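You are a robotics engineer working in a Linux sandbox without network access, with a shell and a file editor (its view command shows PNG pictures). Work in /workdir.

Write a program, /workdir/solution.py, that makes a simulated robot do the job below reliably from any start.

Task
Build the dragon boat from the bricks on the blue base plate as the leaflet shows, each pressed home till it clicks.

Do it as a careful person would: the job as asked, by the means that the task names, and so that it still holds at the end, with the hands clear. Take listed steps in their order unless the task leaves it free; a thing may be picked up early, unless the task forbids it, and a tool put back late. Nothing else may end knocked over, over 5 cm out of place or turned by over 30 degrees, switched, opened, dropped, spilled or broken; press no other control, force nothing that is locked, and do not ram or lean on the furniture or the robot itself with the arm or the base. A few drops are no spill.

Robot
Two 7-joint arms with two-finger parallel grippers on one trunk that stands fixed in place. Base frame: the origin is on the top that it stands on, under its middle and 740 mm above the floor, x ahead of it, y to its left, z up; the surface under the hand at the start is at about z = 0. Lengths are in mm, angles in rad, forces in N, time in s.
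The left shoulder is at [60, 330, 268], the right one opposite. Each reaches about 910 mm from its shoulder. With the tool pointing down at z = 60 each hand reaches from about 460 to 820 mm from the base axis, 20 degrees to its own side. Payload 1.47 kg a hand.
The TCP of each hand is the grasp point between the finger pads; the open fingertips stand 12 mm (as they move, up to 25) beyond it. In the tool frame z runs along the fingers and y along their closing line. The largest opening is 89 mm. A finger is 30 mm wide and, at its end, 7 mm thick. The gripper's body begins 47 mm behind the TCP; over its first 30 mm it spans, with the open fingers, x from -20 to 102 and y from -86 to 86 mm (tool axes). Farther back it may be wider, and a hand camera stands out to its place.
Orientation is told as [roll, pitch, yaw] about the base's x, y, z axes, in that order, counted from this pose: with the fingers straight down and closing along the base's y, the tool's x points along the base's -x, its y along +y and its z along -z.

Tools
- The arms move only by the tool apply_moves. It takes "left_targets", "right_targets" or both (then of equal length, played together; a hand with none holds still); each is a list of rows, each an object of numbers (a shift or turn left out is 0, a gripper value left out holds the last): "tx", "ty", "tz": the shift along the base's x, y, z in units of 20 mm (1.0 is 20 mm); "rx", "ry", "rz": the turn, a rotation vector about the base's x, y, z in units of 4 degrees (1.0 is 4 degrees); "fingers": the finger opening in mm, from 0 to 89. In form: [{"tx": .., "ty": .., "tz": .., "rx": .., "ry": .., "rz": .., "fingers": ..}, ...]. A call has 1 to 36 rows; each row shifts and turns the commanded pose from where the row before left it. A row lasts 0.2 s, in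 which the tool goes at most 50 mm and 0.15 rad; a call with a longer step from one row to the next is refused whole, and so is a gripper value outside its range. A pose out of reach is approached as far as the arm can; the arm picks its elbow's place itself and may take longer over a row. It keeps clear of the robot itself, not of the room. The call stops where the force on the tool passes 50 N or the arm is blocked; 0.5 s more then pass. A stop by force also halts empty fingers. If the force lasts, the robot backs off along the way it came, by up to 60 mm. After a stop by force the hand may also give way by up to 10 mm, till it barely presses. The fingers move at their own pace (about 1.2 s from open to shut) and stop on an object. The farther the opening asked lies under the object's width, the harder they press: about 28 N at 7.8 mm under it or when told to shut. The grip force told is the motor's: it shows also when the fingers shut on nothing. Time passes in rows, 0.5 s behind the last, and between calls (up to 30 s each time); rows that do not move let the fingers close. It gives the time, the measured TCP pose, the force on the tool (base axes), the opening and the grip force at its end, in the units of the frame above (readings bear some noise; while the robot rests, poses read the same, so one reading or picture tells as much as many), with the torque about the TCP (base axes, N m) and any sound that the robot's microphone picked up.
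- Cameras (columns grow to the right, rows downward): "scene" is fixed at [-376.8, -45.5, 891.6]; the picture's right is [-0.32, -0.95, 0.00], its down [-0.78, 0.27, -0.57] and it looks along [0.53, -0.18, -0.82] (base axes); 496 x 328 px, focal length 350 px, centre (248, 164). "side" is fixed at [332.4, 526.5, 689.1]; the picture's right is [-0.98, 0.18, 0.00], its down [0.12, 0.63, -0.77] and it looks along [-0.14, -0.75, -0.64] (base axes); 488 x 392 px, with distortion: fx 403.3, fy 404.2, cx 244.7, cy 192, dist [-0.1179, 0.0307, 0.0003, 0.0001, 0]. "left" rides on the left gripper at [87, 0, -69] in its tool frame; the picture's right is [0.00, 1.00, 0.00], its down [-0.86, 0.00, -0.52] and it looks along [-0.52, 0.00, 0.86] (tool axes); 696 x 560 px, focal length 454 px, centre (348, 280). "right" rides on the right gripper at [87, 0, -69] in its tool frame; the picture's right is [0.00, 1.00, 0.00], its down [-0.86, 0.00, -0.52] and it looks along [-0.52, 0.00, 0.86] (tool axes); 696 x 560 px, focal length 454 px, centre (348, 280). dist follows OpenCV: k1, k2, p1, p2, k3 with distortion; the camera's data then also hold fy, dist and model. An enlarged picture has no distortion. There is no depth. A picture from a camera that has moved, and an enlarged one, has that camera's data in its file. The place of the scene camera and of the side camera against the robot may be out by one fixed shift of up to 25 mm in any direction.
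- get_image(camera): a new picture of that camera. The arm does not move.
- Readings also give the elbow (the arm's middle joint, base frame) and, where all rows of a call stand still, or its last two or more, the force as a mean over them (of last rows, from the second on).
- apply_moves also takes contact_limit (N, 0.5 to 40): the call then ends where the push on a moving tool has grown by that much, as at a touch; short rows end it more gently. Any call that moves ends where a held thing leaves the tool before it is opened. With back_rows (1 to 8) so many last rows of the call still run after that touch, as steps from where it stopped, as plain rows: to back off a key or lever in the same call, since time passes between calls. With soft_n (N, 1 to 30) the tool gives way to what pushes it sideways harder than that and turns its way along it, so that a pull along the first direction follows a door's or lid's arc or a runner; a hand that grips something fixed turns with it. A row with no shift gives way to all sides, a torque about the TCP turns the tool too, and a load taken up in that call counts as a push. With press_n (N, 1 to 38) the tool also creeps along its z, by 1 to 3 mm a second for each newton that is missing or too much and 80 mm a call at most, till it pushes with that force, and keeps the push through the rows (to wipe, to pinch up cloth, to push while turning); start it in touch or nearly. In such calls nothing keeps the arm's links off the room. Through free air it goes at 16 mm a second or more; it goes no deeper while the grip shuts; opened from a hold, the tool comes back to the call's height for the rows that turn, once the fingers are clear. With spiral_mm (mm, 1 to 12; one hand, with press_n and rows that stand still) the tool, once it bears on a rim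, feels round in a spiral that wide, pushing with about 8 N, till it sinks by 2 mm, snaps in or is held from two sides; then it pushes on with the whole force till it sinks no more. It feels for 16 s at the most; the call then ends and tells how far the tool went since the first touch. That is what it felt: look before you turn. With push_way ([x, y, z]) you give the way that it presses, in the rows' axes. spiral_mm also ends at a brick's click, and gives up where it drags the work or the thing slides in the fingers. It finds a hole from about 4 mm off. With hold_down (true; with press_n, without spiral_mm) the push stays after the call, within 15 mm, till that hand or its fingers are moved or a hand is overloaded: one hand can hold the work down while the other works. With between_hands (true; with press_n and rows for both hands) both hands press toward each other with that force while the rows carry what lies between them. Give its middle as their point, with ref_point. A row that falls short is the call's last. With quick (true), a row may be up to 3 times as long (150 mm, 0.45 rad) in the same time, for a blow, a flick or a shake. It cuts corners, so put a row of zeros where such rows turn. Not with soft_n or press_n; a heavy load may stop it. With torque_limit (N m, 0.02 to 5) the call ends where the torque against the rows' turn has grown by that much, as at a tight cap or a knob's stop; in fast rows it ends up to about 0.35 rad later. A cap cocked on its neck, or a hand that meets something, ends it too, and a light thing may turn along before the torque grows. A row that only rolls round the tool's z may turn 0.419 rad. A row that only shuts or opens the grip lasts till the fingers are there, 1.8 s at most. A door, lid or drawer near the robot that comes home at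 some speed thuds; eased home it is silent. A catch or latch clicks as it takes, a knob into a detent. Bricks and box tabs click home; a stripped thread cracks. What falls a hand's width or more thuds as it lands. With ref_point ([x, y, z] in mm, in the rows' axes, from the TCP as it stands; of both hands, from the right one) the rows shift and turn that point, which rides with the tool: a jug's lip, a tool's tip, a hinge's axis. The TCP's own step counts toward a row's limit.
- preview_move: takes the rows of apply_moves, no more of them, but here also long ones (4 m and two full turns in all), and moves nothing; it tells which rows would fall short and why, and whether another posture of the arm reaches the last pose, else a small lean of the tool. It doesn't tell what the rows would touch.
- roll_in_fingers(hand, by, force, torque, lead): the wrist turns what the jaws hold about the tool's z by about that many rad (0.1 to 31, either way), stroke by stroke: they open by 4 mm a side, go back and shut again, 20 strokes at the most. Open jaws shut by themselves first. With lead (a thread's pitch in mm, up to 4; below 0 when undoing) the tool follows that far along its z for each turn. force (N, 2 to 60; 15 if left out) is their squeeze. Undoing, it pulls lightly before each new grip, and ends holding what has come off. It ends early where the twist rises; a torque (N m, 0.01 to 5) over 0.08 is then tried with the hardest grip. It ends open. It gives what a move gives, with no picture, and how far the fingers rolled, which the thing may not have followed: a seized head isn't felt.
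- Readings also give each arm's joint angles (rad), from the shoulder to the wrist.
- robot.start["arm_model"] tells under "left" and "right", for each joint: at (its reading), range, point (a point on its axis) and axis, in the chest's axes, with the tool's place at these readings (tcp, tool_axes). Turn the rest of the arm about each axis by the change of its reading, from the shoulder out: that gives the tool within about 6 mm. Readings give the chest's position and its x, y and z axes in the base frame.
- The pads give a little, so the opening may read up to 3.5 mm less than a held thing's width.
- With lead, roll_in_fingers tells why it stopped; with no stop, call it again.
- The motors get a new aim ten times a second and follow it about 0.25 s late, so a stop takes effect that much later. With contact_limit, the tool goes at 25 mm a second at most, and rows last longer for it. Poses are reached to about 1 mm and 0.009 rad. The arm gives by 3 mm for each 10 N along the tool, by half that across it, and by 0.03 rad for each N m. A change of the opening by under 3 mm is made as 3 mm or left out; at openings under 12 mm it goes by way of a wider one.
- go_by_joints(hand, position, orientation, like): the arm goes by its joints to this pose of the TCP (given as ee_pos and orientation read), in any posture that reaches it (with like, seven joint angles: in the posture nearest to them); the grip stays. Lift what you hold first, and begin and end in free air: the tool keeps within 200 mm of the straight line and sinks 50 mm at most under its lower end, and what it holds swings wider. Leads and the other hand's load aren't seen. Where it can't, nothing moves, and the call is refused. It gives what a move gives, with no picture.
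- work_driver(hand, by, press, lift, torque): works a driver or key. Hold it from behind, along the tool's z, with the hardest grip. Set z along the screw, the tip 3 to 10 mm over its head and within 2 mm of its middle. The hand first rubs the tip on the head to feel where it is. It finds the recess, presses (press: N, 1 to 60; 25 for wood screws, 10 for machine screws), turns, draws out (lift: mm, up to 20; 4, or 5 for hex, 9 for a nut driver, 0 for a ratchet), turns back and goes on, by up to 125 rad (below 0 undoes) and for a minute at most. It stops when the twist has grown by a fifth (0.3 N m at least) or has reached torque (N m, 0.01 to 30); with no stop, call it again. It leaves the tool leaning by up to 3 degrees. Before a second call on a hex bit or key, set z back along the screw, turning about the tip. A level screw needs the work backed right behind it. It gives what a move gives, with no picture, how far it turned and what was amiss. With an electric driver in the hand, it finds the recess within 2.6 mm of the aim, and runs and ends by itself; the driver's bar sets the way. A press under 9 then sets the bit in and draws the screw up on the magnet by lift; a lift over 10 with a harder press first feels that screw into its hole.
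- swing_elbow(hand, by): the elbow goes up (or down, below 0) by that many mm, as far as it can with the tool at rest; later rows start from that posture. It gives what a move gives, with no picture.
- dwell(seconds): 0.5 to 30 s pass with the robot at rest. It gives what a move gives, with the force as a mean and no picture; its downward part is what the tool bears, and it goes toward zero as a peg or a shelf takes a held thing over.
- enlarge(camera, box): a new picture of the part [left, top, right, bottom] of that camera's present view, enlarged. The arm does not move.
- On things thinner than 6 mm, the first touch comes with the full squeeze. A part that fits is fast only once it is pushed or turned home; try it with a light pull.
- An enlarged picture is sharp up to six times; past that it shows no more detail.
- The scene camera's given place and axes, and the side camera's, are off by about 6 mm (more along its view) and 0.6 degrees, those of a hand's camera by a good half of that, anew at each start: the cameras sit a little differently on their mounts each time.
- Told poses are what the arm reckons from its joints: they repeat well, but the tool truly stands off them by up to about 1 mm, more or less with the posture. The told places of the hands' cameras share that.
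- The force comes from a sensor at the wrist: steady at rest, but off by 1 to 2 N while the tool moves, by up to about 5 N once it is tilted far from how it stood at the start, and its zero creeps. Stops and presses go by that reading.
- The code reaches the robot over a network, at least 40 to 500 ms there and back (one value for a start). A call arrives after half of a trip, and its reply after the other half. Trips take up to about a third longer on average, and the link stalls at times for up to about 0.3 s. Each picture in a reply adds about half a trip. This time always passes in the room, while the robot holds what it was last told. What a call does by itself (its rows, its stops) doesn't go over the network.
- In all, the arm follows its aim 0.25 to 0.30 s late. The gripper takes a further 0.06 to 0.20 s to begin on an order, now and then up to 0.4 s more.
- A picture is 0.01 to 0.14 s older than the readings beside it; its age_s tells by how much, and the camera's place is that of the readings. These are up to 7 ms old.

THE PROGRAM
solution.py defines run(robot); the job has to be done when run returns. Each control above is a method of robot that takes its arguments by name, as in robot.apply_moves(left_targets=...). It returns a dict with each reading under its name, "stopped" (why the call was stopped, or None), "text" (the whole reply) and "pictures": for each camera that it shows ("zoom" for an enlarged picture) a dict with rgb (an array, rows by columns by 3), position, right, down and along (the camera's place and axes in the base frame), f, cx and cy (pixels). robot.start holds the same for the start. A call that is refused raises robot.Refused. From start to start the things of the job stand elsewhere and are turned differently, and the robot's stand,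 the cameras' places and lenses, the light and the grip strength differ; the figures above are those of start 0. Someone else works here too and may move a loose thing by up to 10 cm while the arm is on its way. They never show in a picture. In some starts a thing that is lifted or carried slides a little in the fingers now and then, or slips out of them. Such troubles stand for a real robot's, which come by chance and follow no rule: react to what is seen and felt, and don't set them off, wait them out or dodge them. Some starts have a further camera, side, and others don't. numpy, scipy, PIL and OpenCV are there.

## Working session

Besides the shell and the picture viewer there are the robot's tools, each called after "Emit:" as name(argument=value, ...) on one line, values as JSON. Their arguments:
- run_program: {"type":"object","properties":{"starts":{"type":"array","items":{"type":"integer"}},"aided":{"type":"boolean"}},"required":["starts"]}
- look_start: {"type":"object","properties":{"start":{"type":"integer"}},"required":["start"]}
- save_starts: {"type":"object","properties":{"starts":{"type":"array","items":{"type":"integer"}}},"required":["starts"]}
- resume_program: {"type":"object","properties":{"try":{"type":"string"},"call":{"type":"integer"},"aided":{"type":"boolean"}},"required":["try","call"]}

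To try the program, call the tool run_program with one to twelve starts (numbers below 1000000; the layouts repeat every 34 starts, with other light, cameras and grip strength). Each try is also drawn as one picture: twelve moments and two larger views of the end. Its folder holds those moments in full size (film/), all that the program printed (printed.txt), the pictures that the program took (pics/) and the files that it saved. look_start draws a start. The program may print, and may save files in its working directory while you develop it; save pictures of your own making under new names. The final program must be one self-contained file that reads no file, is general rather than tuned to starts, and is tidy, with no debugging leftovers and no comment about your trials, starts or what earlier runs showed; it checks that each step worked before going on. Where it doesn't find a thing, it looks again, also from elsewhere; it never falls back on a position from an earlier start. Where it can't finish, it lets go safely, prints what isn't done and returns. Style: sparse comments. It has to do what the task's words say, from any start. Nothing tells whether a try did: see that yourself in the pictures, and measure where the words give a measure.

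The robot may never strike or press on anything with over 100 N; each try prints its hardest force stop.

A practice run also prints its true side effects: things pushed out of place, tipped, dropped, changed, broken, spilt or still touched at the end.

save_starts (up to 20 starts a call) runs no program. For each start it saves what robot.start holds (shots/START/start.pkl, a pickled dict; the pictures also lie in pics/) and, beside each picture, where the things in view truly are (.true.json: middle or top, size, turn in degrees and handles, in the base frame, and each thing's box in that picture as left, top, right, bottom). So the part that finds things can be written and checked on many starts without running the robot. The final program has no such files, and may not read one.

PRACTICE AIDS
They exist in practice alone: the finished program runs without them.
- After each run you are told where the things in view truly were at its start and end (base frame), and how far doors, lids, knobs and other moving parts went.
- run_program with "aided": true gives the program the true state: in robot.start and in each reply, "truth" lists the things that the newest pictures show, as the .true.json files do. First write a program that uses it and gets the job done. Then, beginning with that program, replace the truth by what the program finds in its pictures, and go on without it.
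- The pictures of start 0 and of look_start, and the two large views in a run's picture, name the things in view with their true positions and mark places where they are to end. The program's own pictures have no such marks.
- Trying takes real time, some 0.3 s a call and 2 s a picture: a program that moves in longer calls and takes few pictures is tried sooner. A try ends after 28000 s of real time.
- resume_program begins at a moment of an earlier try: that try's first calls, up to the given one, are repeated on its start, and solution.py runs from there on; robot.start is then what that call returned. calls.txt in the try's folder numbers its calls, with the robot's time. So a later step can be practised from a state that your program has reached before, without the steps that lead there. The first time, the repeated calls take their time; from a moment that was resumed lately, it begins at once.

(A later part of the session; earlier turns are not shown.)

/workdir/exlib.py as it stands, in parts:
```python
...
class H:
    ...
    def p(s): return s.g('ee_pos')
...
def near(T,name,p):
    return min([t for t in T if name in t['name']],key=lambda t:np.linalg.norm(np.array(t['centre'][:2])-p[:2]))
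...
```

Emit:
run_program(starts=[6,1,27,35], aided=true)

```text
start 6: the program ran to its end; ended at 64 s after 52 calls; force stops 0; side effects: none; picture: runs/010_start6/film.png
truly, at the start (base frame, mm): blue base plate middle [287.0, 25.0, 5.0], turned -89.0 degrees; red two-by-four brick middle [134.0, 100.0, 12.0], turned -145.0 degrees; red two-by-four brick middle [273.0, 251.0, 12.0], turned -100.0 degrees; red two-by-three brick middle [319.0, -152.0, 12.0], turned 121.0 degrees; red two-by-three brick middle [175.0, 408.0, 12.0], turned 84.0 degrees; yellow round brick middle [352.0, -251.0, 12.0], turned -23.0 degrees; brown one-by-six brick middle [153.0, -155.0, 12.0], turned -54.0 degrees; brown one-by-six brick middle [244.0, 183.0, 12.0], turned -1.0 degrees; green two-by-two sloped brick middle [325.0, -322.0, 12.0], turned 135.0 degrees; green two-by-two brick middle [226.0, -302.0, 12.0], turned 128.0 degrees; green two-by-three brick middle [232.0, -199.0, 12.0], turned -18.0 degrees; orange two-by-two sloped brick middle [177.0, -422.0, 12.0], turned -153.0 degrees; white round brick middle [334.0, 191.0, 12.0], turned -92.0 degrees; white round brick middle [199.0, 145.0, 12.0], turned -84.0 degrees; leaflet middle [537.0, -17.0, 133.0], turned -89.0 degrees
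truly, at the end (base frame, mm): blue base plate middle [287.0, 25.0, 5.0], turned -89.0 degrees; red two-by-four brick middle [134.0, 100.0, 12.0], turned -145.0 degrees; red two-by-four brick middle [273.0, 251.0, 12.0], turned -100.0 degrees; red two-by-three brick middle [319.0, -152.0, 12.0], turned 121.0 degrees; red two-by-three brick middle [175.0, 408.0, 12.0], turned 84.0 degrees; yellow round brick middle [352.0, -251.0, 12.0], turned -23.0 degrees; brown one-by-six brick middle [153.0, -155.0, 12.0], turned -54.0 degrees; brown one-by-six brick middle [244.0, 183.0, 12.0], turned -1.0 degrees; green two-by-two sloped brick middle [325.0, -322.0, 12.0], turned 135.0 degrees; green two-by-two brick middle [226.0, -302.0, 12.0], turned 128.0 degrees; green two-by-three brick middle [232.0, -199.0, 12.0], turned -18.0 degrees; orange two-by-two sloped brick middle [177.0, -422.0, 12.0], turned -153.0 degrees; white round brick middle [334.0, 191.0, 12.0], turned -92.0 degrees; white round brick middle [199.0, 145.0, 12.0], turned -84.0 degrees; leaflet middle [537.0, -17.0, 133.0], turned -89.0 degrees

start 1: the program ran to its end; ended at 90 s after 56 calls; force stops 0; side effects: none; picture: runs/010_start1/film.png
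truly, at the start (base frame, mm): blue base plate middle [303.0, 55.0, 5.0], turned -90.0 degrees; red two-by-four brick middle [282.0, 280.0, 12.0], turned 103.0 degrees; red two-by-four brick middle [335.0, 424.0, 12.0], turned 73.0 degrees; red two-by-three brick middle [297.0, -148.0, 12.0], turned 86.0 degrees; red two-by-three brick middle [336.0, 529.0, 12.0], turned -140.0 degrees; yellow round brick middle [329.0, 190.0, 12.0], turned 140.0 degrees; brown one-by-six brick middle [206.0, 106.0, 12.0], turned -118.0 degrees; brown one-by-six brick middle [162.0, 202.0, 12.0], turned 1.0 degrees; green two-by-two sloped brick middle [110.0, -127.0, 12.0], turned 155.0 degrees; green two-by-two brick middle [483.0, -159.0, 12.0], turned -93.0 degrees; green two-by-three brick middle [190.0, -19.0, 12.0], turned 118.0 degrees; orange two-by-two sloped brick middle [208.0, -190.0, 12.0], turned 33.0 degrees; white round brick middle [277.0, 500.0, 12.0], turned -123.0 degrees; white round brick middle [355.0, 341.0, 12.0], turned 36.0 degrees; leaflet middle [571.0, 144.0, 133.0], turned -89.0 degrees
truly, at the end (base frame, mm): blue base plate middle [303.0, 55.0, 5.0], turned -90.0 degrees; red two-by-four brick middle [282.0, 280.0, 12.0], turned 103.0 degrees; red two-by-four brick middle [335.0, 424.0, 12.0], turned 73.0 degrees; red two-by-three brick middle [297.0, -148.0, 12.0], turned 86.0 degrees; red two-by-three brick middle [336.0, 529.0, 12.0], turned -140.0 degrees; yellow round brick middle [329.0, 190.0, 12.0], turned 140.0 degrees; brown one-by-six brick middle [206.0, 106.0, 12.0], turned -118.0 degrees; brown one-by-six brick middle [162.0, 202.0, 12.0], turned 1.0 degrees; green two-by-two sloped brick middle [110.0, -127.0, 12.0], turned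 155.0 degrees; green two-by-two brick middle [483.0, -159.0, 12.0], turned -93.0 degrees; green two-by-three brick middle [190.0, -19.0, 12.0], turned 118.0 degrees; orange two-by-two sloped brick middle [208.0, -190.0, 12.0], turned 33.0 degrees; white round brick middle [277.0, 500.0, 12.0], turned -123.0 degrees; white round brick middle [355.0, 341.0, 12.0], turned 36.0 degrees

start 27: the program ran to its end; ended at 56 s after 48 calls; force stops 0; side effects: none; picture: runs/010_start27/film.png
truly, at the start (base frame, mm): blue base plate middle [299.0, 148.0, 5.0], turned -90.0 degrees; red two-by-four brick middle [356.0, 480.0, 12.0], turned -79.0 degrees; red two-by-four brick middle [284.0, 481.0, 12.0], turned -8.0 degrees; red two-by-three brick middle [418.0, 5.0, 12.0], turned 39.0 degrees; red two-by-three brick middle [271.0, 341.0, 12.0], turned -134.0 degrees; yellow round brick middle [239.0, -119.0, 12.0], turned 148.0 degrees; brown one-by-six brick middle [179.0, 48.0, 12.0], turned 166.0 degrees; brown one-by-six brick middle [170.0, 215.0, 12.0], turned -10.0 degrees; green two-by-two sloped brick middle [60.0, -116.0, 12.0], turned -111.0 degrees; green two-by-two brick middle [348.0, -177.0, 12.0], turned 86.0 degrees; green two-by-three brick middle [219.0, -292.0, 12.0], turned -169.0 degrees; orange two-by-two sloped brick middle [446.0, -139.0, 12.0], turned 165.0 degrees; white round brick middle [182.0, 294.0, 12.0], turned -25.0 degrees; white round brick middle [70.0, 512.0, 12.0], turned -59.0 degrees; leaflet middle [563.0, 191.0, 133.0], turned -89.0 degrees
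truly, at the end (base frame, mm): blue base plate middle [299.0, 148.0, 5.0], turned -90.0 degrees; red two-by-four brick middle [356.0, 480.0, 12.0], turned -79.0 degrees; red two-by-four brick middle [284.0, 481.0, 12.0], turned -8.0 degrees; red two-by-three brick middle [418.0, 5.0, 12.0], turned 39.0 degrees; red two-by-three brick middle [271.0, 341.0, 12.0], turned -134.0 degrees; yellow round brick middle [239.0, -119.0, 12.0], turned 148.0 degrees; brown one-by-six brick middle [179.0, 48.0, 12.0], turned 166.0 degrees; brown one-by-six brick middle [170.0, 215.0, 12.0], turned -10.0 degrees; green two-by-two sloped brick middle [60.0, -116.0, 12.0], turned -111.0 degrees; green two-by-two brick middle [348.0, -177.0, 12.0], turned 86.0 degrees; green two-by-three brick middle [219.0, -292.0, 12.0], turned -169.0 degrees; orange two-by-two sloped brick middle [446.0, -139.0, 12.0], turned 165.0 degrees; white round brick middle [182.0, 294.0, 12.0], turned -25.0 degrees; white round brick middle [70.0, 512.0, 12.0], turned -59.0 degrees

start 35: the program ran to its end; ended at 78 s after 56 calls; force stops 0; side effects: none; picture: runs/010_start35/film.png
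truly, at the start (base frame, mm): blue base plate middle [303.0, 55.0, 5.0], turned -90.0 degrees; red two-by-four brick middle [282.0, 280.0, 12.0], turned 103.0 degrees; red two-by-four brick middle [335.0, 424.0, 12.0], turned 73.0 degrees; red two-by-three brick middle [297.0, -148.0, 12.0], turned 86.0 degrees; red two-by-three brick middle [336.0, 529.0, 12.0], turned -140.0 degrees; yellow round brick middle [329.0, 190.0, 12.0], turned 140.0 degrees; brown one-by-six brick middle [206.0, 106.0, 12.0], turned -118.0 degrees; brown one-by-six brick middle [162.0, 202.0, 12.0], turned 1.0 degrees; green two-by-two sloped brick middle [110.0, -127.0, 12.0], turned 155.0 degrees; green two-by-two brick middle [483.0, -159.0, 12.0], turned -93.0 degrees; green two-by-three brick middle [190.0, -19.0, 12.0], turned 118.0 degrees; orange two-by-two sloped brick middle [208.0, -190.0, 12.0], turned 33.0 degrees; white round brick middle [277.0, 500.0, 12.0], turned -123.0 degrees; white round brick middle [355.0, 341.0, 12.0], turned 36.0 degrees; leaflet middle [571.0, 144.0, 133.0], turned -89.0 degrees
truly, at the end (base frame, mm): blue base plate middle [303.0, 55.0, 5.0], turned -90.0 degrees; red two-by-four brick middle [282.0, 280.0, 12.0], turned 103.0 degrees; red two-by-four brick middle [335.0, 424.0, 12.0], turned 73.0 degrees; red two-by-three brick middle [297.0, -148.0, 12.0], turned 86.0 degrees; red two-by-three brick middle [336.0, 529.0, 12.0], turned -140.0 degrees; yellow round brick middle [329.0, 190.0, 12.0], turned 140.0 degrees; brown one-by-six brick middle [206.0, 106.0, 12.0], turned -118.0 degrees; brown one-by-six brick middle [162.0, 202.0, 12.0], turned 1.0 degrees; green two-by-two sloped brick middle [110.0, -127.0, 12.0], turned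 155.0 degrees; green two-by-two brick middle [483.0, -159.0, 12.0], turned -93.0 degrees; green two-by-three brick middle [190.0, -19.0, 12.0], turned 118.0 degrees; orange two-by-two sloped brick middle [208.0, -190.0, 12.0], turned 33.0 degrees; white round brick middle [277.0, 500.0, 12.0], turned -123.0 degrees; white round brick middle [355.0, 341.0, 12.0], turned 36.0 degrees
```

```bash
cd /workdir; python3 - <<'E'
import cv2,numpy as np,pickle
rows=[]
for s in (6,1,27,35):
    D=pickle.load(open(f'runs/010_start{s}/D.pkl','rb'))
    r=[]
    for n in ('yellow','orange','green two-by-two sl','green two-by-two b','white','brown','plate'):
        d=[d for d in D if d['tag'].startswith(n)]
        r.append(d[0]['pic']['rgb'][150:400,223:473,::-1] if d else np.zeros((250,250,3),np.uint8))
    rows.append(np.hstack(r))
cv2.imwrite('pics/a.png',np.vstack(rows))
E
```

```text
(no output)
```

View /workdir/pics/a.png

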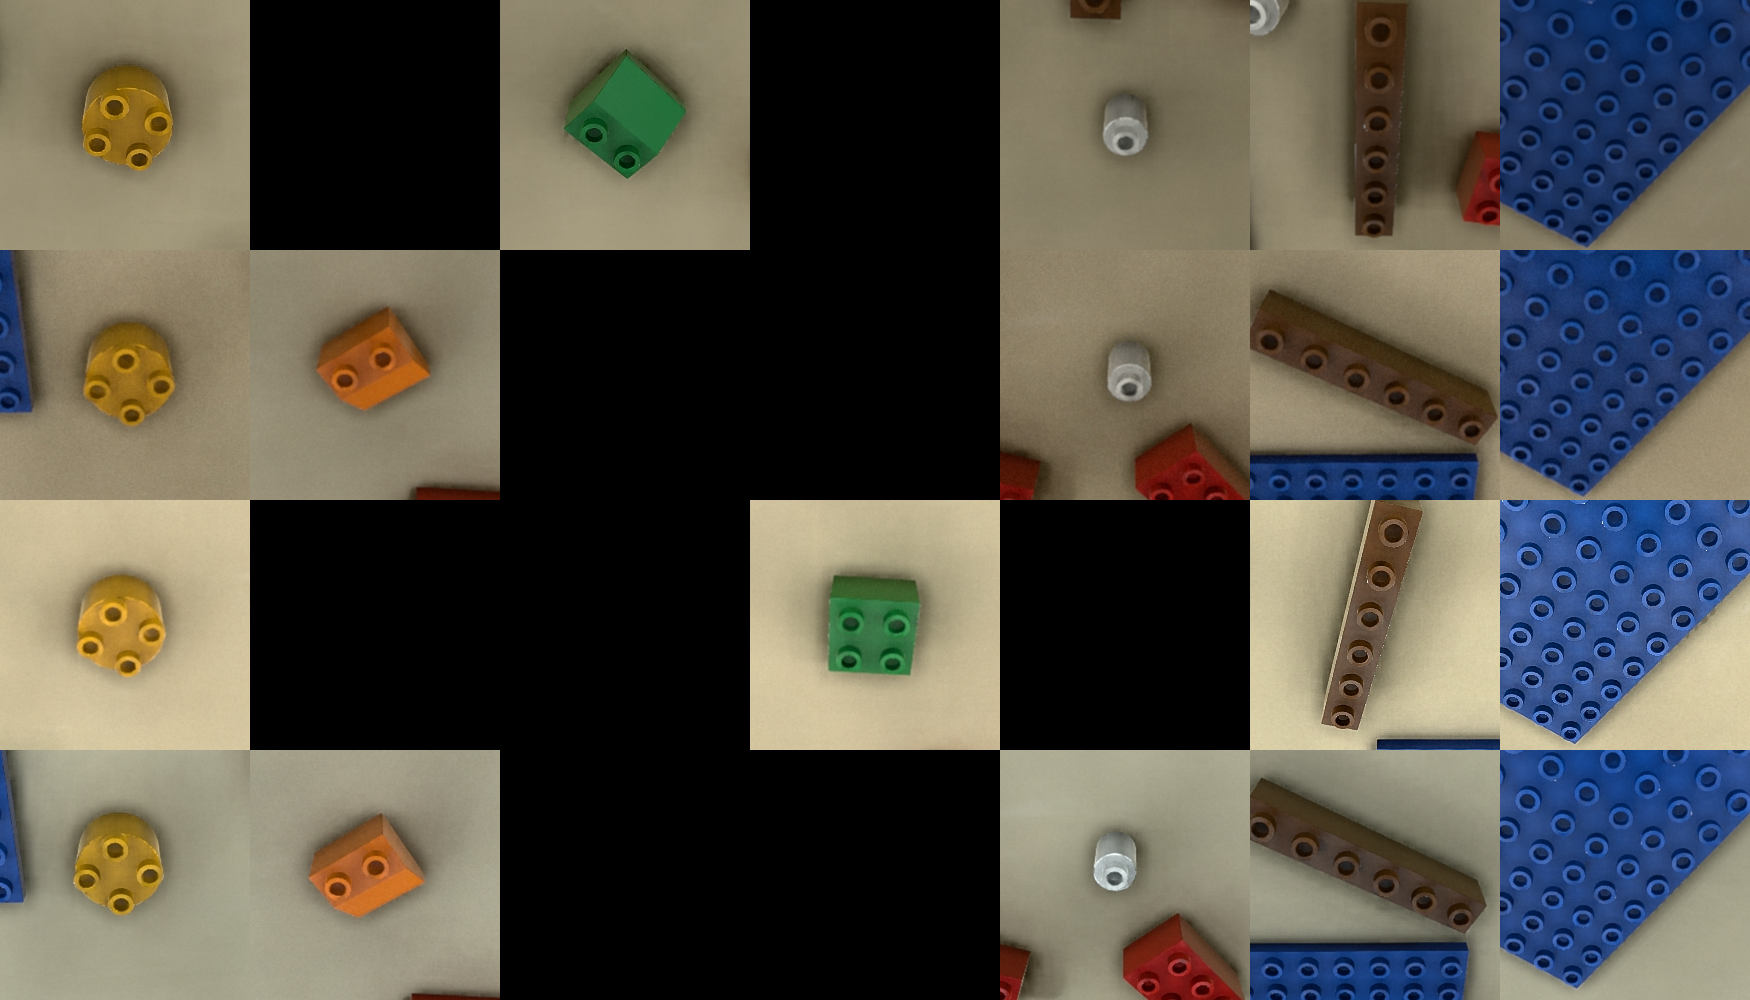

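```bash
mkdir -p /workdir/src; cd /workdir; cat > src/a_base.py <<'E'
"""Build the brick dragon boat on the blue base plate."""
import cv2
import numpy as np
from scipy.optimize import least_squares, minimize
from scipy.spatial import ConvexHull
from scipy.spatial.transform import Rotation

PITCH, TALL, PLATE_TALL = 16.0, 19.2, 6.4
STUD_TALL, STUD_R, BORE_R, PLAY, LIP = 4.2, 4.7, 3.0, 0.1, 3.4
DOWN = np.diag([-1.0, 1.0, -1.0])
X, Y, Z = np.eye(3)


class Trouble(Exception):
    """A step did not work out."""


def turn(vector):
    return Rotation.from_rotvec(vector).as_matrix()


def turn_of(matrix):
    return Rotation.from_matrix(matrix[:3, :3]).as_rotvec()


def pose(position=(0, 0, 0), axes=None):
    result = np.eye(4)
    result[:3, 3] = position
    if axes is not None:
        result[:3, :3] = axes
    return result


def flat(x, y, z=0.0, yaw=0.0):
    return pose((x, y, z), turn(Z * yaw))


def inverse(t):
    return pose(-t[:3, :3].T @ t[:3, 3], t[:3, :3].T)


def carry(t, points):
    return np.asarray(points) @ t[:3, :3].T + t[:3, 3]


def shifted(t, by):
    return pose(t[:3, 3] + by, t[:3, :3])


def yaw_of(t):
    return np.arctan2(t[1, 0], t[0, 0])


def tilt_of(t):
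    return np.arccos(np.clip(t[2, 2], -1, 1))


def norm(v):
    return np.linalg.norm(v, axis=-1)


def unit(v):
    return v / np.maximum(norm(v), 1e-9)[..., None]


def wrap(angle, period=2 * np.pi):
    return (angle + period / 2) % period - period / 2


def grid(*axes):
    return np.stack(np.meshgrid(*axes, indexing="ij"), -1).reshape(-1, len(axes))


def span(half, step):
    return np.arange(-round(half / step), round(half / step) + 1) * float(step)


def circle(count):
    angles = (np.arange(count) + 0.5) * 2 * np.pi / count
    return np.c_[np.cos(angles), np.sin(angles), 0 * angles]


E
cat > src/b_shapes.py <<'E'
class Shape:
    """A convex body with studs; the origin is the middle of its underside."""

    def __init__(self, colour, nx, ny, form="box", tall=TALL):
        self.colour, self.form, self.tall = colour, form, tall
        self.half = np.array([nx, ny]) * PITCH / 2 - PLAY
        self.symmetry = 1 if form == "slope" else 4 if nx == ny else 2
        a, b = self.half
        if form == "round":
            rim = circle(40) * a
            self.corners = np.r_[rim, rim + Z * tall]
        else:
            side = [(-a, 0), (a, 0), (-a, tall)]
            side += [(0, tall), (a, LIP)] if form == "slope" else [(a, tall)]
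            self.corners = np.array([(x, y, z) for x, z in side for y in (-b, b)], float)
        columns = (np.arange(1 if form == "slope" else nx) - (nx - 1) / 2) * PITCH
        self.studs = grid(columns, (np.arange(ny) - (ny - 1) / 2) * PITCH, [tall + STUD_TALL])
        self.outline = np.r_[self.corners, (self.studs[:, None] + circle(8) * STUD_R).reshape(-1, 3)]
        self.middle = Z * tall / 2
        hull = ConvexHull(self.corners)
        self.planes = np.unique(hull.equations.round(5), axis=0)
        self._sample_edges(hull)

    def _sample_edges(self, hull):
        """Each sample: point, tangent, the normals of its two faces, and its bright side if known."""
        rows = []
        for i, (face, beside) in enumerate(zip(hull.simplices, hull.neighbors)):
            for k, j in enumerate(beside):
                n1, n2 = hull.equations[i, :3], hull.equations[j, :3]
                if j < i or n1 @ n2 > 0.9999:
                    continue
                start, end = self.corners[np.delete(face, k)]
                count = max(1, int(norm(end - start) / 2))
                rows += [(start + (end - start) * (s + 0.5) / count, unit(end - start), n1, n2, 0 * Z)
                         for s in range(count)]
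        for stud in self.studs:
            for out in circle(12 if len(self.studs) > 20 else 24):
                along = np.cross(Z, out)
                rows += [(stud + out * STUD_R, along, Z, Z, -out), (stud + out * BORE_R, along, Z, Z, out)]
        self.samples = np.array(rows)

    def hides(self, points, eye, margin):
        """Which points (own frame) lie behind the body or a stud, seen from eye."""
        hidden = ray_hits(self.planes, points, eye, margin)
        top = self.studs[0, 2]
        if eye[2] > top:
            for level in (top, top - STUD_TALL / 2):
                share = (level - points[:, 2]) / np.maximum(eye[2] - points[:, 2], 1e-6)
                at = (points + (eye - points) * share[:, None])[:, :2]
                first, last = self.studs[0, :2], self.studs[-1, :2]
                nearest = np.clip(first + np.round((at - first) / PITCH) * PITCH, first, last)
                hidden |= (points[:, 2] < level - 0.5) & (norm(at - nearest) < STUD_R + 0.6)
        return hidden


def ray_hits(planes, points, eye, margin=0.0):
    """Which lines from points to eye pass through the convex solid, grown by margin."""
    start = points @ planes[:, :3].T + planes[:, 3] - margin
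    rate = planes[:, :3] @ eye + planes[:, 3] - margin - start
    rate = np.where(np.abs(rate) < 1e-9, 1e-9, rate)
    cross = -start / rate
    enter = np.where(rate < 0, cross, 0).max(1).clip(0)
    leave = np.where(rate > 0, cross, 1).min(1).clip(None, 1)
    return enter < leave


def box_planes(low, high):
    return np.c_[np.r_[np.eye(3), -np.eye(3)], np.r_[-np.array(high, float), low]]


PLATE = Shape("blue", 12, 6, tall=PLATE_TALL)
SHAPES = {
    "red two-by-four": Shape("red", 4, 2),
    "red two-by-three": Shape("red", 3, 2),
    "yellow round": Shape("yellow", 2, 2, "round"),
    "brown one-by-six": Shape("brown", 6, 1),
    "green slope": Shape("green", 2, 2, "slope"),
    "green two-by-two": Shape("green", 2, 2),
    "green two-by-three": Shape("green", 3, 2),
    "orange slope": Shape("orange", 2, 2, "slope"),
    "white round": Shape("white", 1, 1, "round"),
}


E
cat > src/c_view.py <<'E'
def tip_reach(opening):
    """How far the fingertips stand beyond the TCP."""
    return np.interp(opening, [0, 16, 32, 40, 50, 70, 89], [24.6, 25.0, 24.7, 24.2, 22.9, 18.7, 12.2])


def finger_solids(opening):
    """Boxes in the tool frame that cover what the fingers hide from the hand's camera."""
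    inner, tip = opening / 2, tip_reach(opening)
    boxes = [((-16, inner, -60), (16, inner + 8, tip + 0.5)), ((-16, inner + 5, -60), (16, inner + 15, tip - 13)),
             ((-16, inner + 5, -60), (16, inner + 40, tip - 34))]
    mirrored = [((lo[0], -hi[1], lo[2]), (hi[0], -lo[1], hi[2])) for lo, hi in boxes]
    return [box_planes(lo, hi) for lo, hi in boxes + mirrored]


class View:
    """A picture with its camera's pose and the hand that took it."""

    def __init__(self, picture, camera, tool, opening):
        self.rgb, self.camera, self.tool, self.opening = picture["rgb"], camera, tool, opening
        self.f, self.centre = picture["f"], np.array([picture["cx"], picture["cy"]]) - 0.5
        self.size = np.array(self.rgb.shape[1::-1])
        self.eye = camera[:3, 3]
        self._tones = {}

    def tones(self, blur):
        if blur not in self._tones:
            self._tones[blur] = np.log(cv2.GaussianBlur(self.rgb.astype(np.float32), (0, 0), blur) + 25)
        return self._tones[blur]

    def local(self, points):
        return (points - self.eye) @ self.camera[:3, :3]

    def project(self, points):
        local = self.local(np.asarray(points, float))
        return local[..., :2] / np.maximum(local[..., 2:], 1e-3) * self.f + self.centre

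    def scale(self, point):
        """Pixels for each millimetre at a point."""
        return self.f / max(self.local(point)[2], 1.0)

    def on_level(self, pixels, z):
        flat_rays = (np.asarray(pixels, float) - self.centre) / self.f
        rays = flat_rays @ self.camera[:3, :2].T + self.camera[:3, 2]
        return self.eye + rays * (z - self.eye[2]) / np.minimum(rays[..., 2:], -1e-3)

    def shows(self, points, border=4):
        """Which points are inside the picture and not behind a finger."""
        pixels = self.project(points)
        seen = ((pixels > border) & (pixels < self.size - 1 - border)).all(1) & (self.local(points)[:, 2] > 20)
        back = inverse(self.tool)
        for planes in finger_solids(self.opening):
            seen &= ~ray_hits(planes, carry(back, points), carry(back, self.eye), 0.3)
        return seen


def sample(image, pixels):
    pixels = np.ascontiguousarray(pixels, np.float32)
    return cv2.remap(image, pixels, None, cv2.INTER_LINEAR, borderMode=cv2.BORDER_REPLICATE)


LUMA = np.array([0.35, 0.45, 0.2], np.float32)


def visible_edges(view, parts, frame, others=(), near=None):
    """Edge samples of parts [(shape, pose in frame)] that the view shows: point, tangent, bright side."""
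    placed = [(shape, frame @ at) for shape, at in parts]
    found = []
    for index, (shape, at) in enumerate(placed):
        rows = shape.samples @ at[:3, :3].T
        points = rows[:, 0] + at[:3, 3]
        sight = unit(view.eye - points)
        facing = np.einsum("nkj,nj->nk", rows[:, 2:4], sight)
        ring = norm(rows[:, 4]) > 0
        smooth = ((rows[:, 2] * rows[:, 3]).sum(1) > 0.95) & ~ring
        keep = np.where(smooth, facing.prod(1) < 0, facing.max(1) > 0.2) & view.shows(points)
        if near is not None:
            keep &= norm(points - near[0]) < near[1]
        points, rows = points[keep], rows[keep]
        for k, (other, where) in enumerate(placed + list(others)):
            back = inverse(where)
            seen = ~other.hides(carry(back, points), carry(back, view.eye), -0.2 if k == index else 0.5)
            points, rows = points[seen], rows[seen]
        found.append(np.stack([points, rows[:, 1], rows[:, 4]], 1))
    return np.concatenate(found)


def edge_normals(view, edges):
    """Pixels of the samples, and picture normals that point to the bright side where it is known."""
    pixels = view.project(edges[:, 0])
    along = unit(view.project(edges[:, 0] + 0.05 * edges[:, 1]) - pixels)
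    normals = along[:, ::-1] * [1, -1]
    bright = ((view.project(edges[:, 0] + 0.05 * edges[:, 2]) - pixels) * normals).sum(1)
    return pixels, normals * np.where(bright < 0, -1, 1)[:, None], norm(edges[:, 2]) > 0


def edge_strength(view, pixels, normals, ring, blur):
    """Step in tone across each sample; pixels and normals are (samples, trials, 2)."""
    tones, reach = view.tones(blur), max(0.8, blur)
    step = sample(tones, pixels + normals * reach) - sample(tones, pixels - normals * reach)
    return np.where(ring[:, None], step @ LUMA, np.sqrt(step ** 2 @ LUMA))


def sweep(view, parts, frame, moves, others=(), near=None, blur_mm=0.5):
    """The best of frame @ move over all moves, with its edge score."""
    edges = visible_edges(view, parts, frame, others, near)
    if len(edges) < 12:
        return frame, -1.0
    edges = edges[::len(edges) // 500 + 1]
    _, normals, ring = edge_normals(view, edges)
    blur = round(float(np.clip(blur_mm * view.scale(edges[:, 0].mean(0)), 0.7, 5)), 1)
    local = carry(inverse(frame), edges[:, 0])
    scores = []
    for first in range(0, len(moves), 1000):
        trials = frame @ moves[first:first + 1000]
        pixels = view.project((trials[:, :3, :3] @ local.T + trials[:, :3, 3:]).transpose(2, 0, 1))
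        strength = edge_strength(view, pixels, normals[:, None], ring, blur)
        scores.append(np.tanh(strength / 0.15).mean(0))
    scores = np.concatenate(scores)
    return frame @ moves[scores.argmax()], float(scores.max())


def moves_of(shifts=((0, 0, 0),), turns=((0, 0, 0),), about=(0, 0, 0)):
    """All pairs of a shift and a turn about a point, as poses."""
    shifts, axes = np.asarray(shifts, float), Rotation.from_rotvec(np.asarray(turns, float)).as_matrix()
    result = np.tile(np.eye(4), (len(shifts), len(axes), 1, 1))
    result[:, :, :3, :3] = axes
    result[:, :, :3, 3] = shifts[:, None] + about - axes @ np.asarray(about, float)
    return result.reshape(-1, 4, 4)


def find_edges(view, edges, reach):
    """For each sample: picture normal, distance to the edge along it, and a weight."""
    pixels, normals, ring = edge_normals(view, edges)
    offsets = span(reach, 0.5)
    strength = edge_strength(view, pixels[:, None] + normals[:, None] * offsets[:, None], normals[:, None], ring, 0.7)
    peak = (strength[:, 1:-1] >= strength[:, :-2]) & (strength[:, 1:-1] > strength[:, 2:])
    best = (strength[:, 1:-1] * peak * np.exp(-0.8 * (offsets[1:-1] / reach) ** 2)).argmax(1)
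    rows = np.arange(len(edges))
    before, top, after = (strength[rows, best + k] for k in range(3))
    between = (after - before) / np.maximum(4 * top - 2 * before - 2 * after, 1e-6)
    weight = np.clip((top - 0.015) / 0.08, 0, 1) * peak[rows, best]
    return normals, offsets[best + 1] + 0.5 * np.clip(between, -0.5, 0.5), weight


def pixel_rates(view, points, normals):
    """How fast each pixel moves along its normal as its point moves."""
    local = view.local(points)
    rates = np.c_[normals, -(normals * local[:, :2]).sum(1) / local[:, 2]] * (view.f / local[:, 2:])
    return rates @ view.camera[:3, :3].T


def refine(view, parts, frame, slack, others=(), near=None, prior=None, reaches=(1.2, 0.8, 0.6, 0.5, 0.5)):
    """Fit frame to the picture's edges; slack is the trust in prior, along and about its own axes.

    Gives the frame, the share of edges that agree, and their number.
    """
    prior = frame if prior is None else prior
    stiffness = np.diag(1 / np.asarray(slack, float) ** 2)
    agree = np.zeros(0)
    for reach_mm in reaches:
        edges = visible_edges(view, parts, frame, others, near)
        if len(edges) < 12:
            return frame, 0.0, len(edges)
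        reach = max(2.0, reach_mm * view.scale(edges[:, 0].mean(0)))
        normals, misses, weight = find_edges(view, edges, reach)
        rates = pixel_rates(view, edges[:, 0], normals)
        arms = edges[:, 0] - frame[:3, 3]
        jacobian = np.c_[rates @ prior[:3, :3], np.cross(arms, rates) @ prior[:3, :3]]
        drift = np.r_[frame[:3, 3] - prior[:3, 3], turn_of(frame @ inverse(prior))].reshape(2, 3) @ prior[:3, :3]
        step = np.zeros(6)
        for width in (0.6, 0.4, 0.3, 0.25):
            robust = weight / (1 + ((misses - jacobian @ step) / (width * reach)) ** 2) ** 2
            weighted = jacobian.T * robust
            step = np.linalg.solve(weighted @ jacobian + stiffness, weighted @ misses - stiffness @ drift.ravel())
        frame = pose(frame[:3, 3] + prior[:3, :3] @ step[:3], turn(prior[:3, :3] @ step[3:]) @ frame[:3, :3])
        agree = (weight > 0.2) & (np.abs(misses - jacobian @ step) < max(0.8, 0.35 * reach))
    return frame, float(agree.mean()), len(agree)


E
cat > dev.py <<'E'
import glob,pickle
def load(files='abc'):
    g={}
    src=''.join(open(f).read() for f in sorted(glob.glob('/workdir/src/*.py')) if f.split('/')[-1][0] in files)
    exec(compile(src,'src','exec'),g); return g
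E
cat > devv.py <<'E'
import dev,pickle,time,sys
globals().update(dev.load('abcdefghijklmnop'))
np.set_printoptions(precision=2,suppress=True,linewidth=200)
MOUNT0=pose([87,0,-69],np.array([[0,1,0],[-0.8556,0,-0.5176],[-0.5176,0,0.8556]]).T)
def camof(p):
    return pose(p['position'],Rotation.from_matrix(np.c_[p['right'],p['down'],p['along']]).as_matrix())
def toolof(last,h): return pose(last[h+'_ee_pos'],Rotation.from_euler('xyz',last[h+'_orientation']).as_matrix()@DOWN)
def mk(d):
    return View(d['pic'],camof(d['pic']),toolof(d['last'],d['hand']),d['last'][d['hand']+'_opening'])
NAMES={'red two-by-four brick':'red two-by-four','red two-by-three brick':'red two-by-three','yellow round brick':'yellow round','brown one-by-six brick':'brown one-by-six','green two-by-two sloped brick':'green slope','green two-by-two brick':'green two-by-two','green two-by-three brick':'green two-by-three','orange two-by-two sloped brick':'orange slope','white round brick':'white round'}
def draw(v,sets,box=None,k=3):
    im=cv2.resize(v.rgb[...,::-1],None,fx=k,fy=k,interpolation=cv2.INTER_CUBIC)
    for e,c in zip(sets,[(0,255,0),(0,255,255),(255,0,255),(255,255,0)]*5):
        for u in (v.project(e[:,0] if e.ndim==3 else e)+.5)*k-.5:
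            if abs(u).max()<1e4: cv2.circle(im,(int(round(u[0]*16)),int(round(u[1]*16))),16,c,-1,cv2.LINE_AA,4)
    if box: im=im[box[1]*k:box[3]*k,box[0]*k:box[2]*k]
    return im
E
cat > t1.py <<'E'
from devv import *
ims=[]
for s in (6,1,27,35):
    D=pickle.load(open(f'runs/010_start{s}/D.pkl','rb'))
    for d in D:
        if d['tag'].startswith('fing'): continue
        v=mk(d);T=d['truth'];t0=time.time()
        if d['tag']=='plate':
            t=T[0];sh=PLATE
        else:
            t=min([t for t in T if t['name']==d['tag']],key=lambda t:norm(np.array(t['centre'][:2])-v.tool[:2,3]));sh=SHAPES[NAMES[t['name']]]
        best=None
        for q in range(4 if sh.form=='slope' else 1):
            F=flat(*t['centre'][:2],0,np.radians(t['yaw'])+q*np.pi/2);parts=[(sh,np.eye(4))]
            F1,sc=sweep(v,parts,F,moves_of(grid(span(7,.7),span(7,.7),span(4,2))))
            if best is None or sc>best[1]: best=F1,sc,q
        F2,ag,n=refine(v,parts,best[0],[9,9,9,.05,.05,.1],reaches=(1.2,1.2,.8,.8,.6,.5,.5))
        e=visible_edges(v,parts,F2);_,m,w=find_edges(v,e,2.5);ok=w>.3
        loc=carry(inverse(F2),e[:,0]);ring=norm(e[:,2])>0
        r=np.min(norm(loc[:,None,:2]-sh.studs[None,:,:2]),1);k=v.scale(F2[:3,3])
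        print(s,d['hand'][0],d['tag'][:12].ljust(12),best[2],f'{best[1]:.2f} {ag:.2f} {n}',(F2[:3,3]-F[:3,3]*[1,1,0]),np.degrees(turn_of(F2)[:2]),f'{np.degrees(wrap(yaw_of(F2)-np.radians(t["yaw"]),np.pi/2)):.1f} out {np.median(m[ok&ring&(r>4)])/k:.2f} in {np.median(m[ok&ring&(r<4)])/k:.2f} sd {m[ok&ring].std():.2f} t{time.time()-t0:.2f}') if s in (6,1) else 0
        if s==6: ims.append(draw(v,[e],[268,190,428,350]))
cv2.imwrite('pics/a.png',np.vstack([np.hstack(ims[2:6]),np.hstack(ims[-4:])]))
E
python3 t1.py
```

```text
6 l plate        0 0.64 0.81 1724 [-0.36  2.67  2.35] [0.1  0.21] 0.1 out 0.04 in -0.18 sd 0.52 t0.13
6 l plate        0 0.95 0.81 1990 [-1.51  1.67  3.29] [-0.05  0.39] 0.1 out 0.04 in -0.19 sd 0.52 t0.14
6 l plate        0 0.91 0.79 1749 [-1.51  0.72  2.67] [-0.41  0.55] 0.1 out 0.04 in -0.19 sd 0.55 t0.10
6 l red two-by-f 0 0.89 0.72 517 [-0.45  1.53  2.09] [0.6  0.25] 0.6 out 0.04 in -0.18 sd 0.63 t0.05
6 l brown one-by 0 0.65 0.62 418 [-0.64  0.88  2.38] [ 0.29 -0.51] -0.8 out -0.00 in -0.20 sd 0.59 t0.07
6 l white round  0 0.79 0.64 113 [-3.14  0.82  4.94] [-0.69  1.26] -0.1 out 0.03 in -0.33 sd 0.66 t0.03
6 l white round  0 0.81 0.68 114 [-2.49  1.41  4.74] [0.34 0.21] 0.4 out 0.03 in -0.41 sd 0.62 t0.03
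6 r plate        0 0.65 0.95 1686 [-2.23  5.8   3.  ] [-0.05  0.15] 0.1 out 0.07 in -0.08 sd 0.36 t0.10
6 r plate        0 0.96 0.92 1994 [-5.06  2.01  3.2 ] [-0.21  0.19] 0.1 out 0.08 in -0.08 sd 0.40 t0.12
6 r plate        0 0.91 0.93 1710 [-3.74 -2.91  2.92] [-0.3  -0.01] 0.1 out 0.07 in -0.09 sd 0.38 t0.11
6 r red two-by-t 0 0.70 0.85 402 [-4.64  1.38  2.1 ] [ 0.21 -0.15] 0.2 out 0.08 in -0.07 sd 0.42 t0.07
6 r yellow round 0 0.73 0.83 247 [-4.81  1.18  2.9 ] [-0.15  0.2 ] -0.2 out 0.02 in -0.16 sd 0.40 t0.04
6 r green two-by 0 0.68 0.80 218 [-4.03  1.29  1.18] [ 0.82 -0.23] 0.2 out 0.00 in -0.11 sd 0.46 t0.10
6 r green two-by 0 0.76 0.94 393 [-4.75  0.99  1.99] [-0.28 -0.08] -0.4 out 0.04 in -0.11 sd 0.38 t0.08
1 l plate        0 0.61 0.80 1742 [-0.42  1.85 -0.25] [-0.07  0.02] 0.4 out 0.04 in -0.19 sd 0.54 t0.14
1 l plate        0 0.86 0.78 1994 [-1.5   0.88  0.6 ] [ 0.02 -0.03] 0.5 out 0.03 in -0.21 sd 0.55 t0.13
1 l plate        0 0.59 0.80 1732 [-1.93 -0.99  0.68] [-0.17  0.21] 0.4 out 0.03 in -0.21 sd 0.54 t0.10
1 l red two-by-f 0 0.90 0.69 517 [-0.28  1.89 -0.77] [-0.2  -0.33] 0.1 out 0.02 in -0.20 sd 0.64 t0.05
1 l red two-by-f 0 0.89 0.72 517 [ 0.13  2.66 -0.68] [ 0.13 -0.42] -0.3 out 0.03 in -0.19 sd 0.58 t0.05
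1 l red two-by-t 0 0.66 0.73 427 [ 0.11  2.92 -0.74] [0.47 0.44] 0.5 out 0.06 in -0.17 sd 0.60 t0.08
1 l yellow round 0 0.69 0.69 249 [-1.33  1.44  0.02] [-0.08  0.53] 0.0 out 0.00 in -0.20 sd 0.54 t0.05
1 l brown one-by 0 0.66 0.72 461 [-0.15  0.91 -0.52] [ 0.9  -0.38] 0.6 out 0.06 in -0.24 sd 0.71 t0.08
1 l white round  0 0.80 0.73 114 [-3.37  1.93  3.22] [-1.88  1.13] 0.7 out -0.06 in -0.38 sd 0.61 t0.03
1 l white round  0 0.80 0.76 116 [-1.45  1.79  1.26] [ 0.18 -1.  ] 0.2 out 0.08 in -0.28 sd 0.73 t0.03
1 r plate        0 0.66 0.80 1755 [ 0.06 -1.2  -3.82] [-0.17  0.18] 0.3 out 0.04 in -0.22 sd 0.52 t0.12
1 r plate        0 0.57 0.77 1992 [ 0.92 -0.25 -3.93] [-0.18  0.16] 0.3 out 0.04 in -0.21 sd 0.55 t0.12
1 r plate        0 0.88 0.79 1769 [ 0.5   0.78 -3.82] [-0.36  0.1 ] 0.3 out 0.02 in -0.23 sd 0.53 t0.11
1 r red two-by-t 0 0.69 0.75 399 [ 1.77 -0.25 -5.61] [-0.18  0.07] -0.4 out 0.01 in -0.25 sd 0.58 t0.08
1 r green two-by 0 0.71 0.77 400 [ 1.52 -0.14 -5.29] [0.09 0.43] 0.2 out 0.00 in -0.20 sd 0.55 t0.07
1 r orange two-b 0 0.69 0.74 210 [ 1.64 -0.45 -5.06] [ 0.38 -0.41] 0.2 out -0.04 in -0.27 sd 0.45 t0.10
```

View /workdir/pics/a.png

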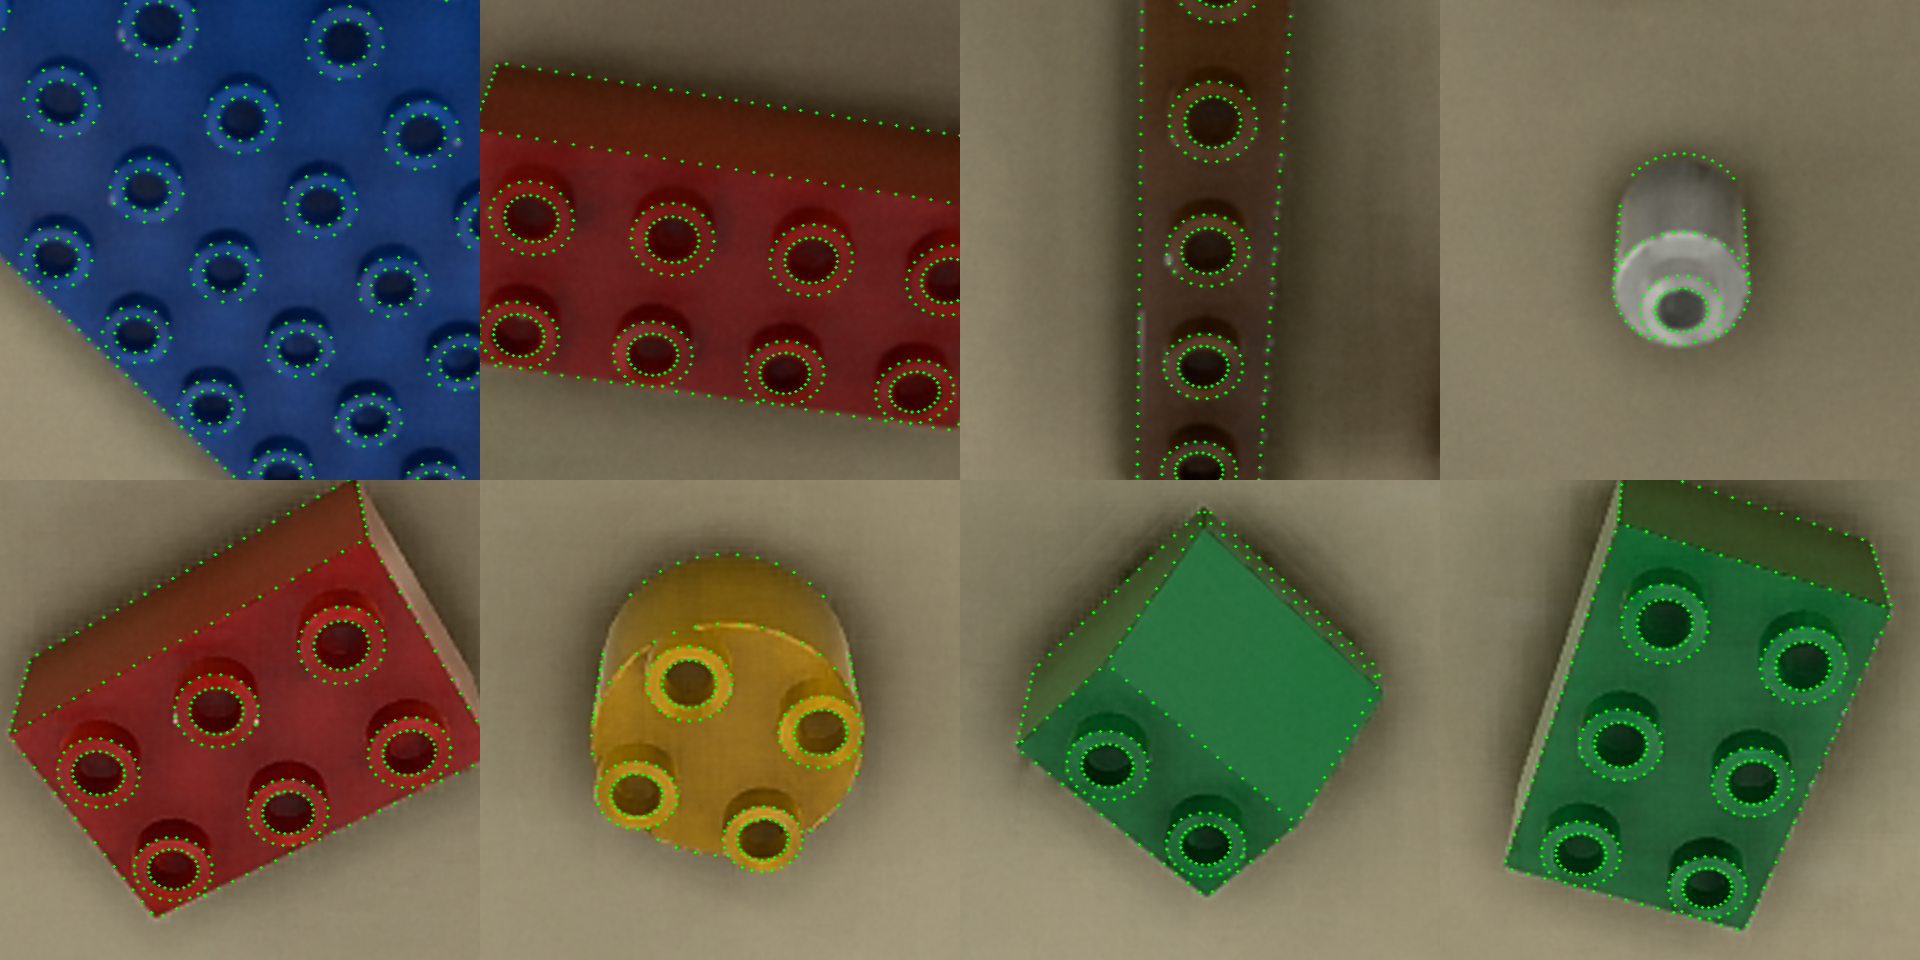

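```bash
cd /workdir; cat > t2.py <<'E'
from devv import *
D=pickle.load(open(f'runs/010_start27/D.pkl','rb'))
ims=[]
for d in D[:5]:
    if d['tag'] in('fing89','fing32'):
        v=mk(d);v.rgb=(255*(v.rgb/255.)**.5).astype(np.uint8);o=v.opening
        print(inverse(v.tool)@v.camera)
        P=grid([-15,15],[-o/2,-o/2-7],tip_reach(o)-np.arange(0,40,10.))
        ims.append(draw(v,[carry(v.tool,P)],[0,320,240,560] if o>80 else [130,320,370,560],3))
cv2.imwrite('pics/a.png',np.hstack(ims))
E
python3 t2.py
```

```text
[[  0.    -0.86  -0.52  86.1 ]
 [  1.    -0.     0.     0.07]
 [ -0.    -0.52   0.86 -69.3 ]
 [  0.     0.     0.     1.  ]]
[[  0.    -0.86  -0.52  86.1 ]
 [  1.    -0.     0.     0.07]
 [ -0.    -0.52   0.86 -69.2 ]
 [  0.     0.     0.     1.  ]]
```

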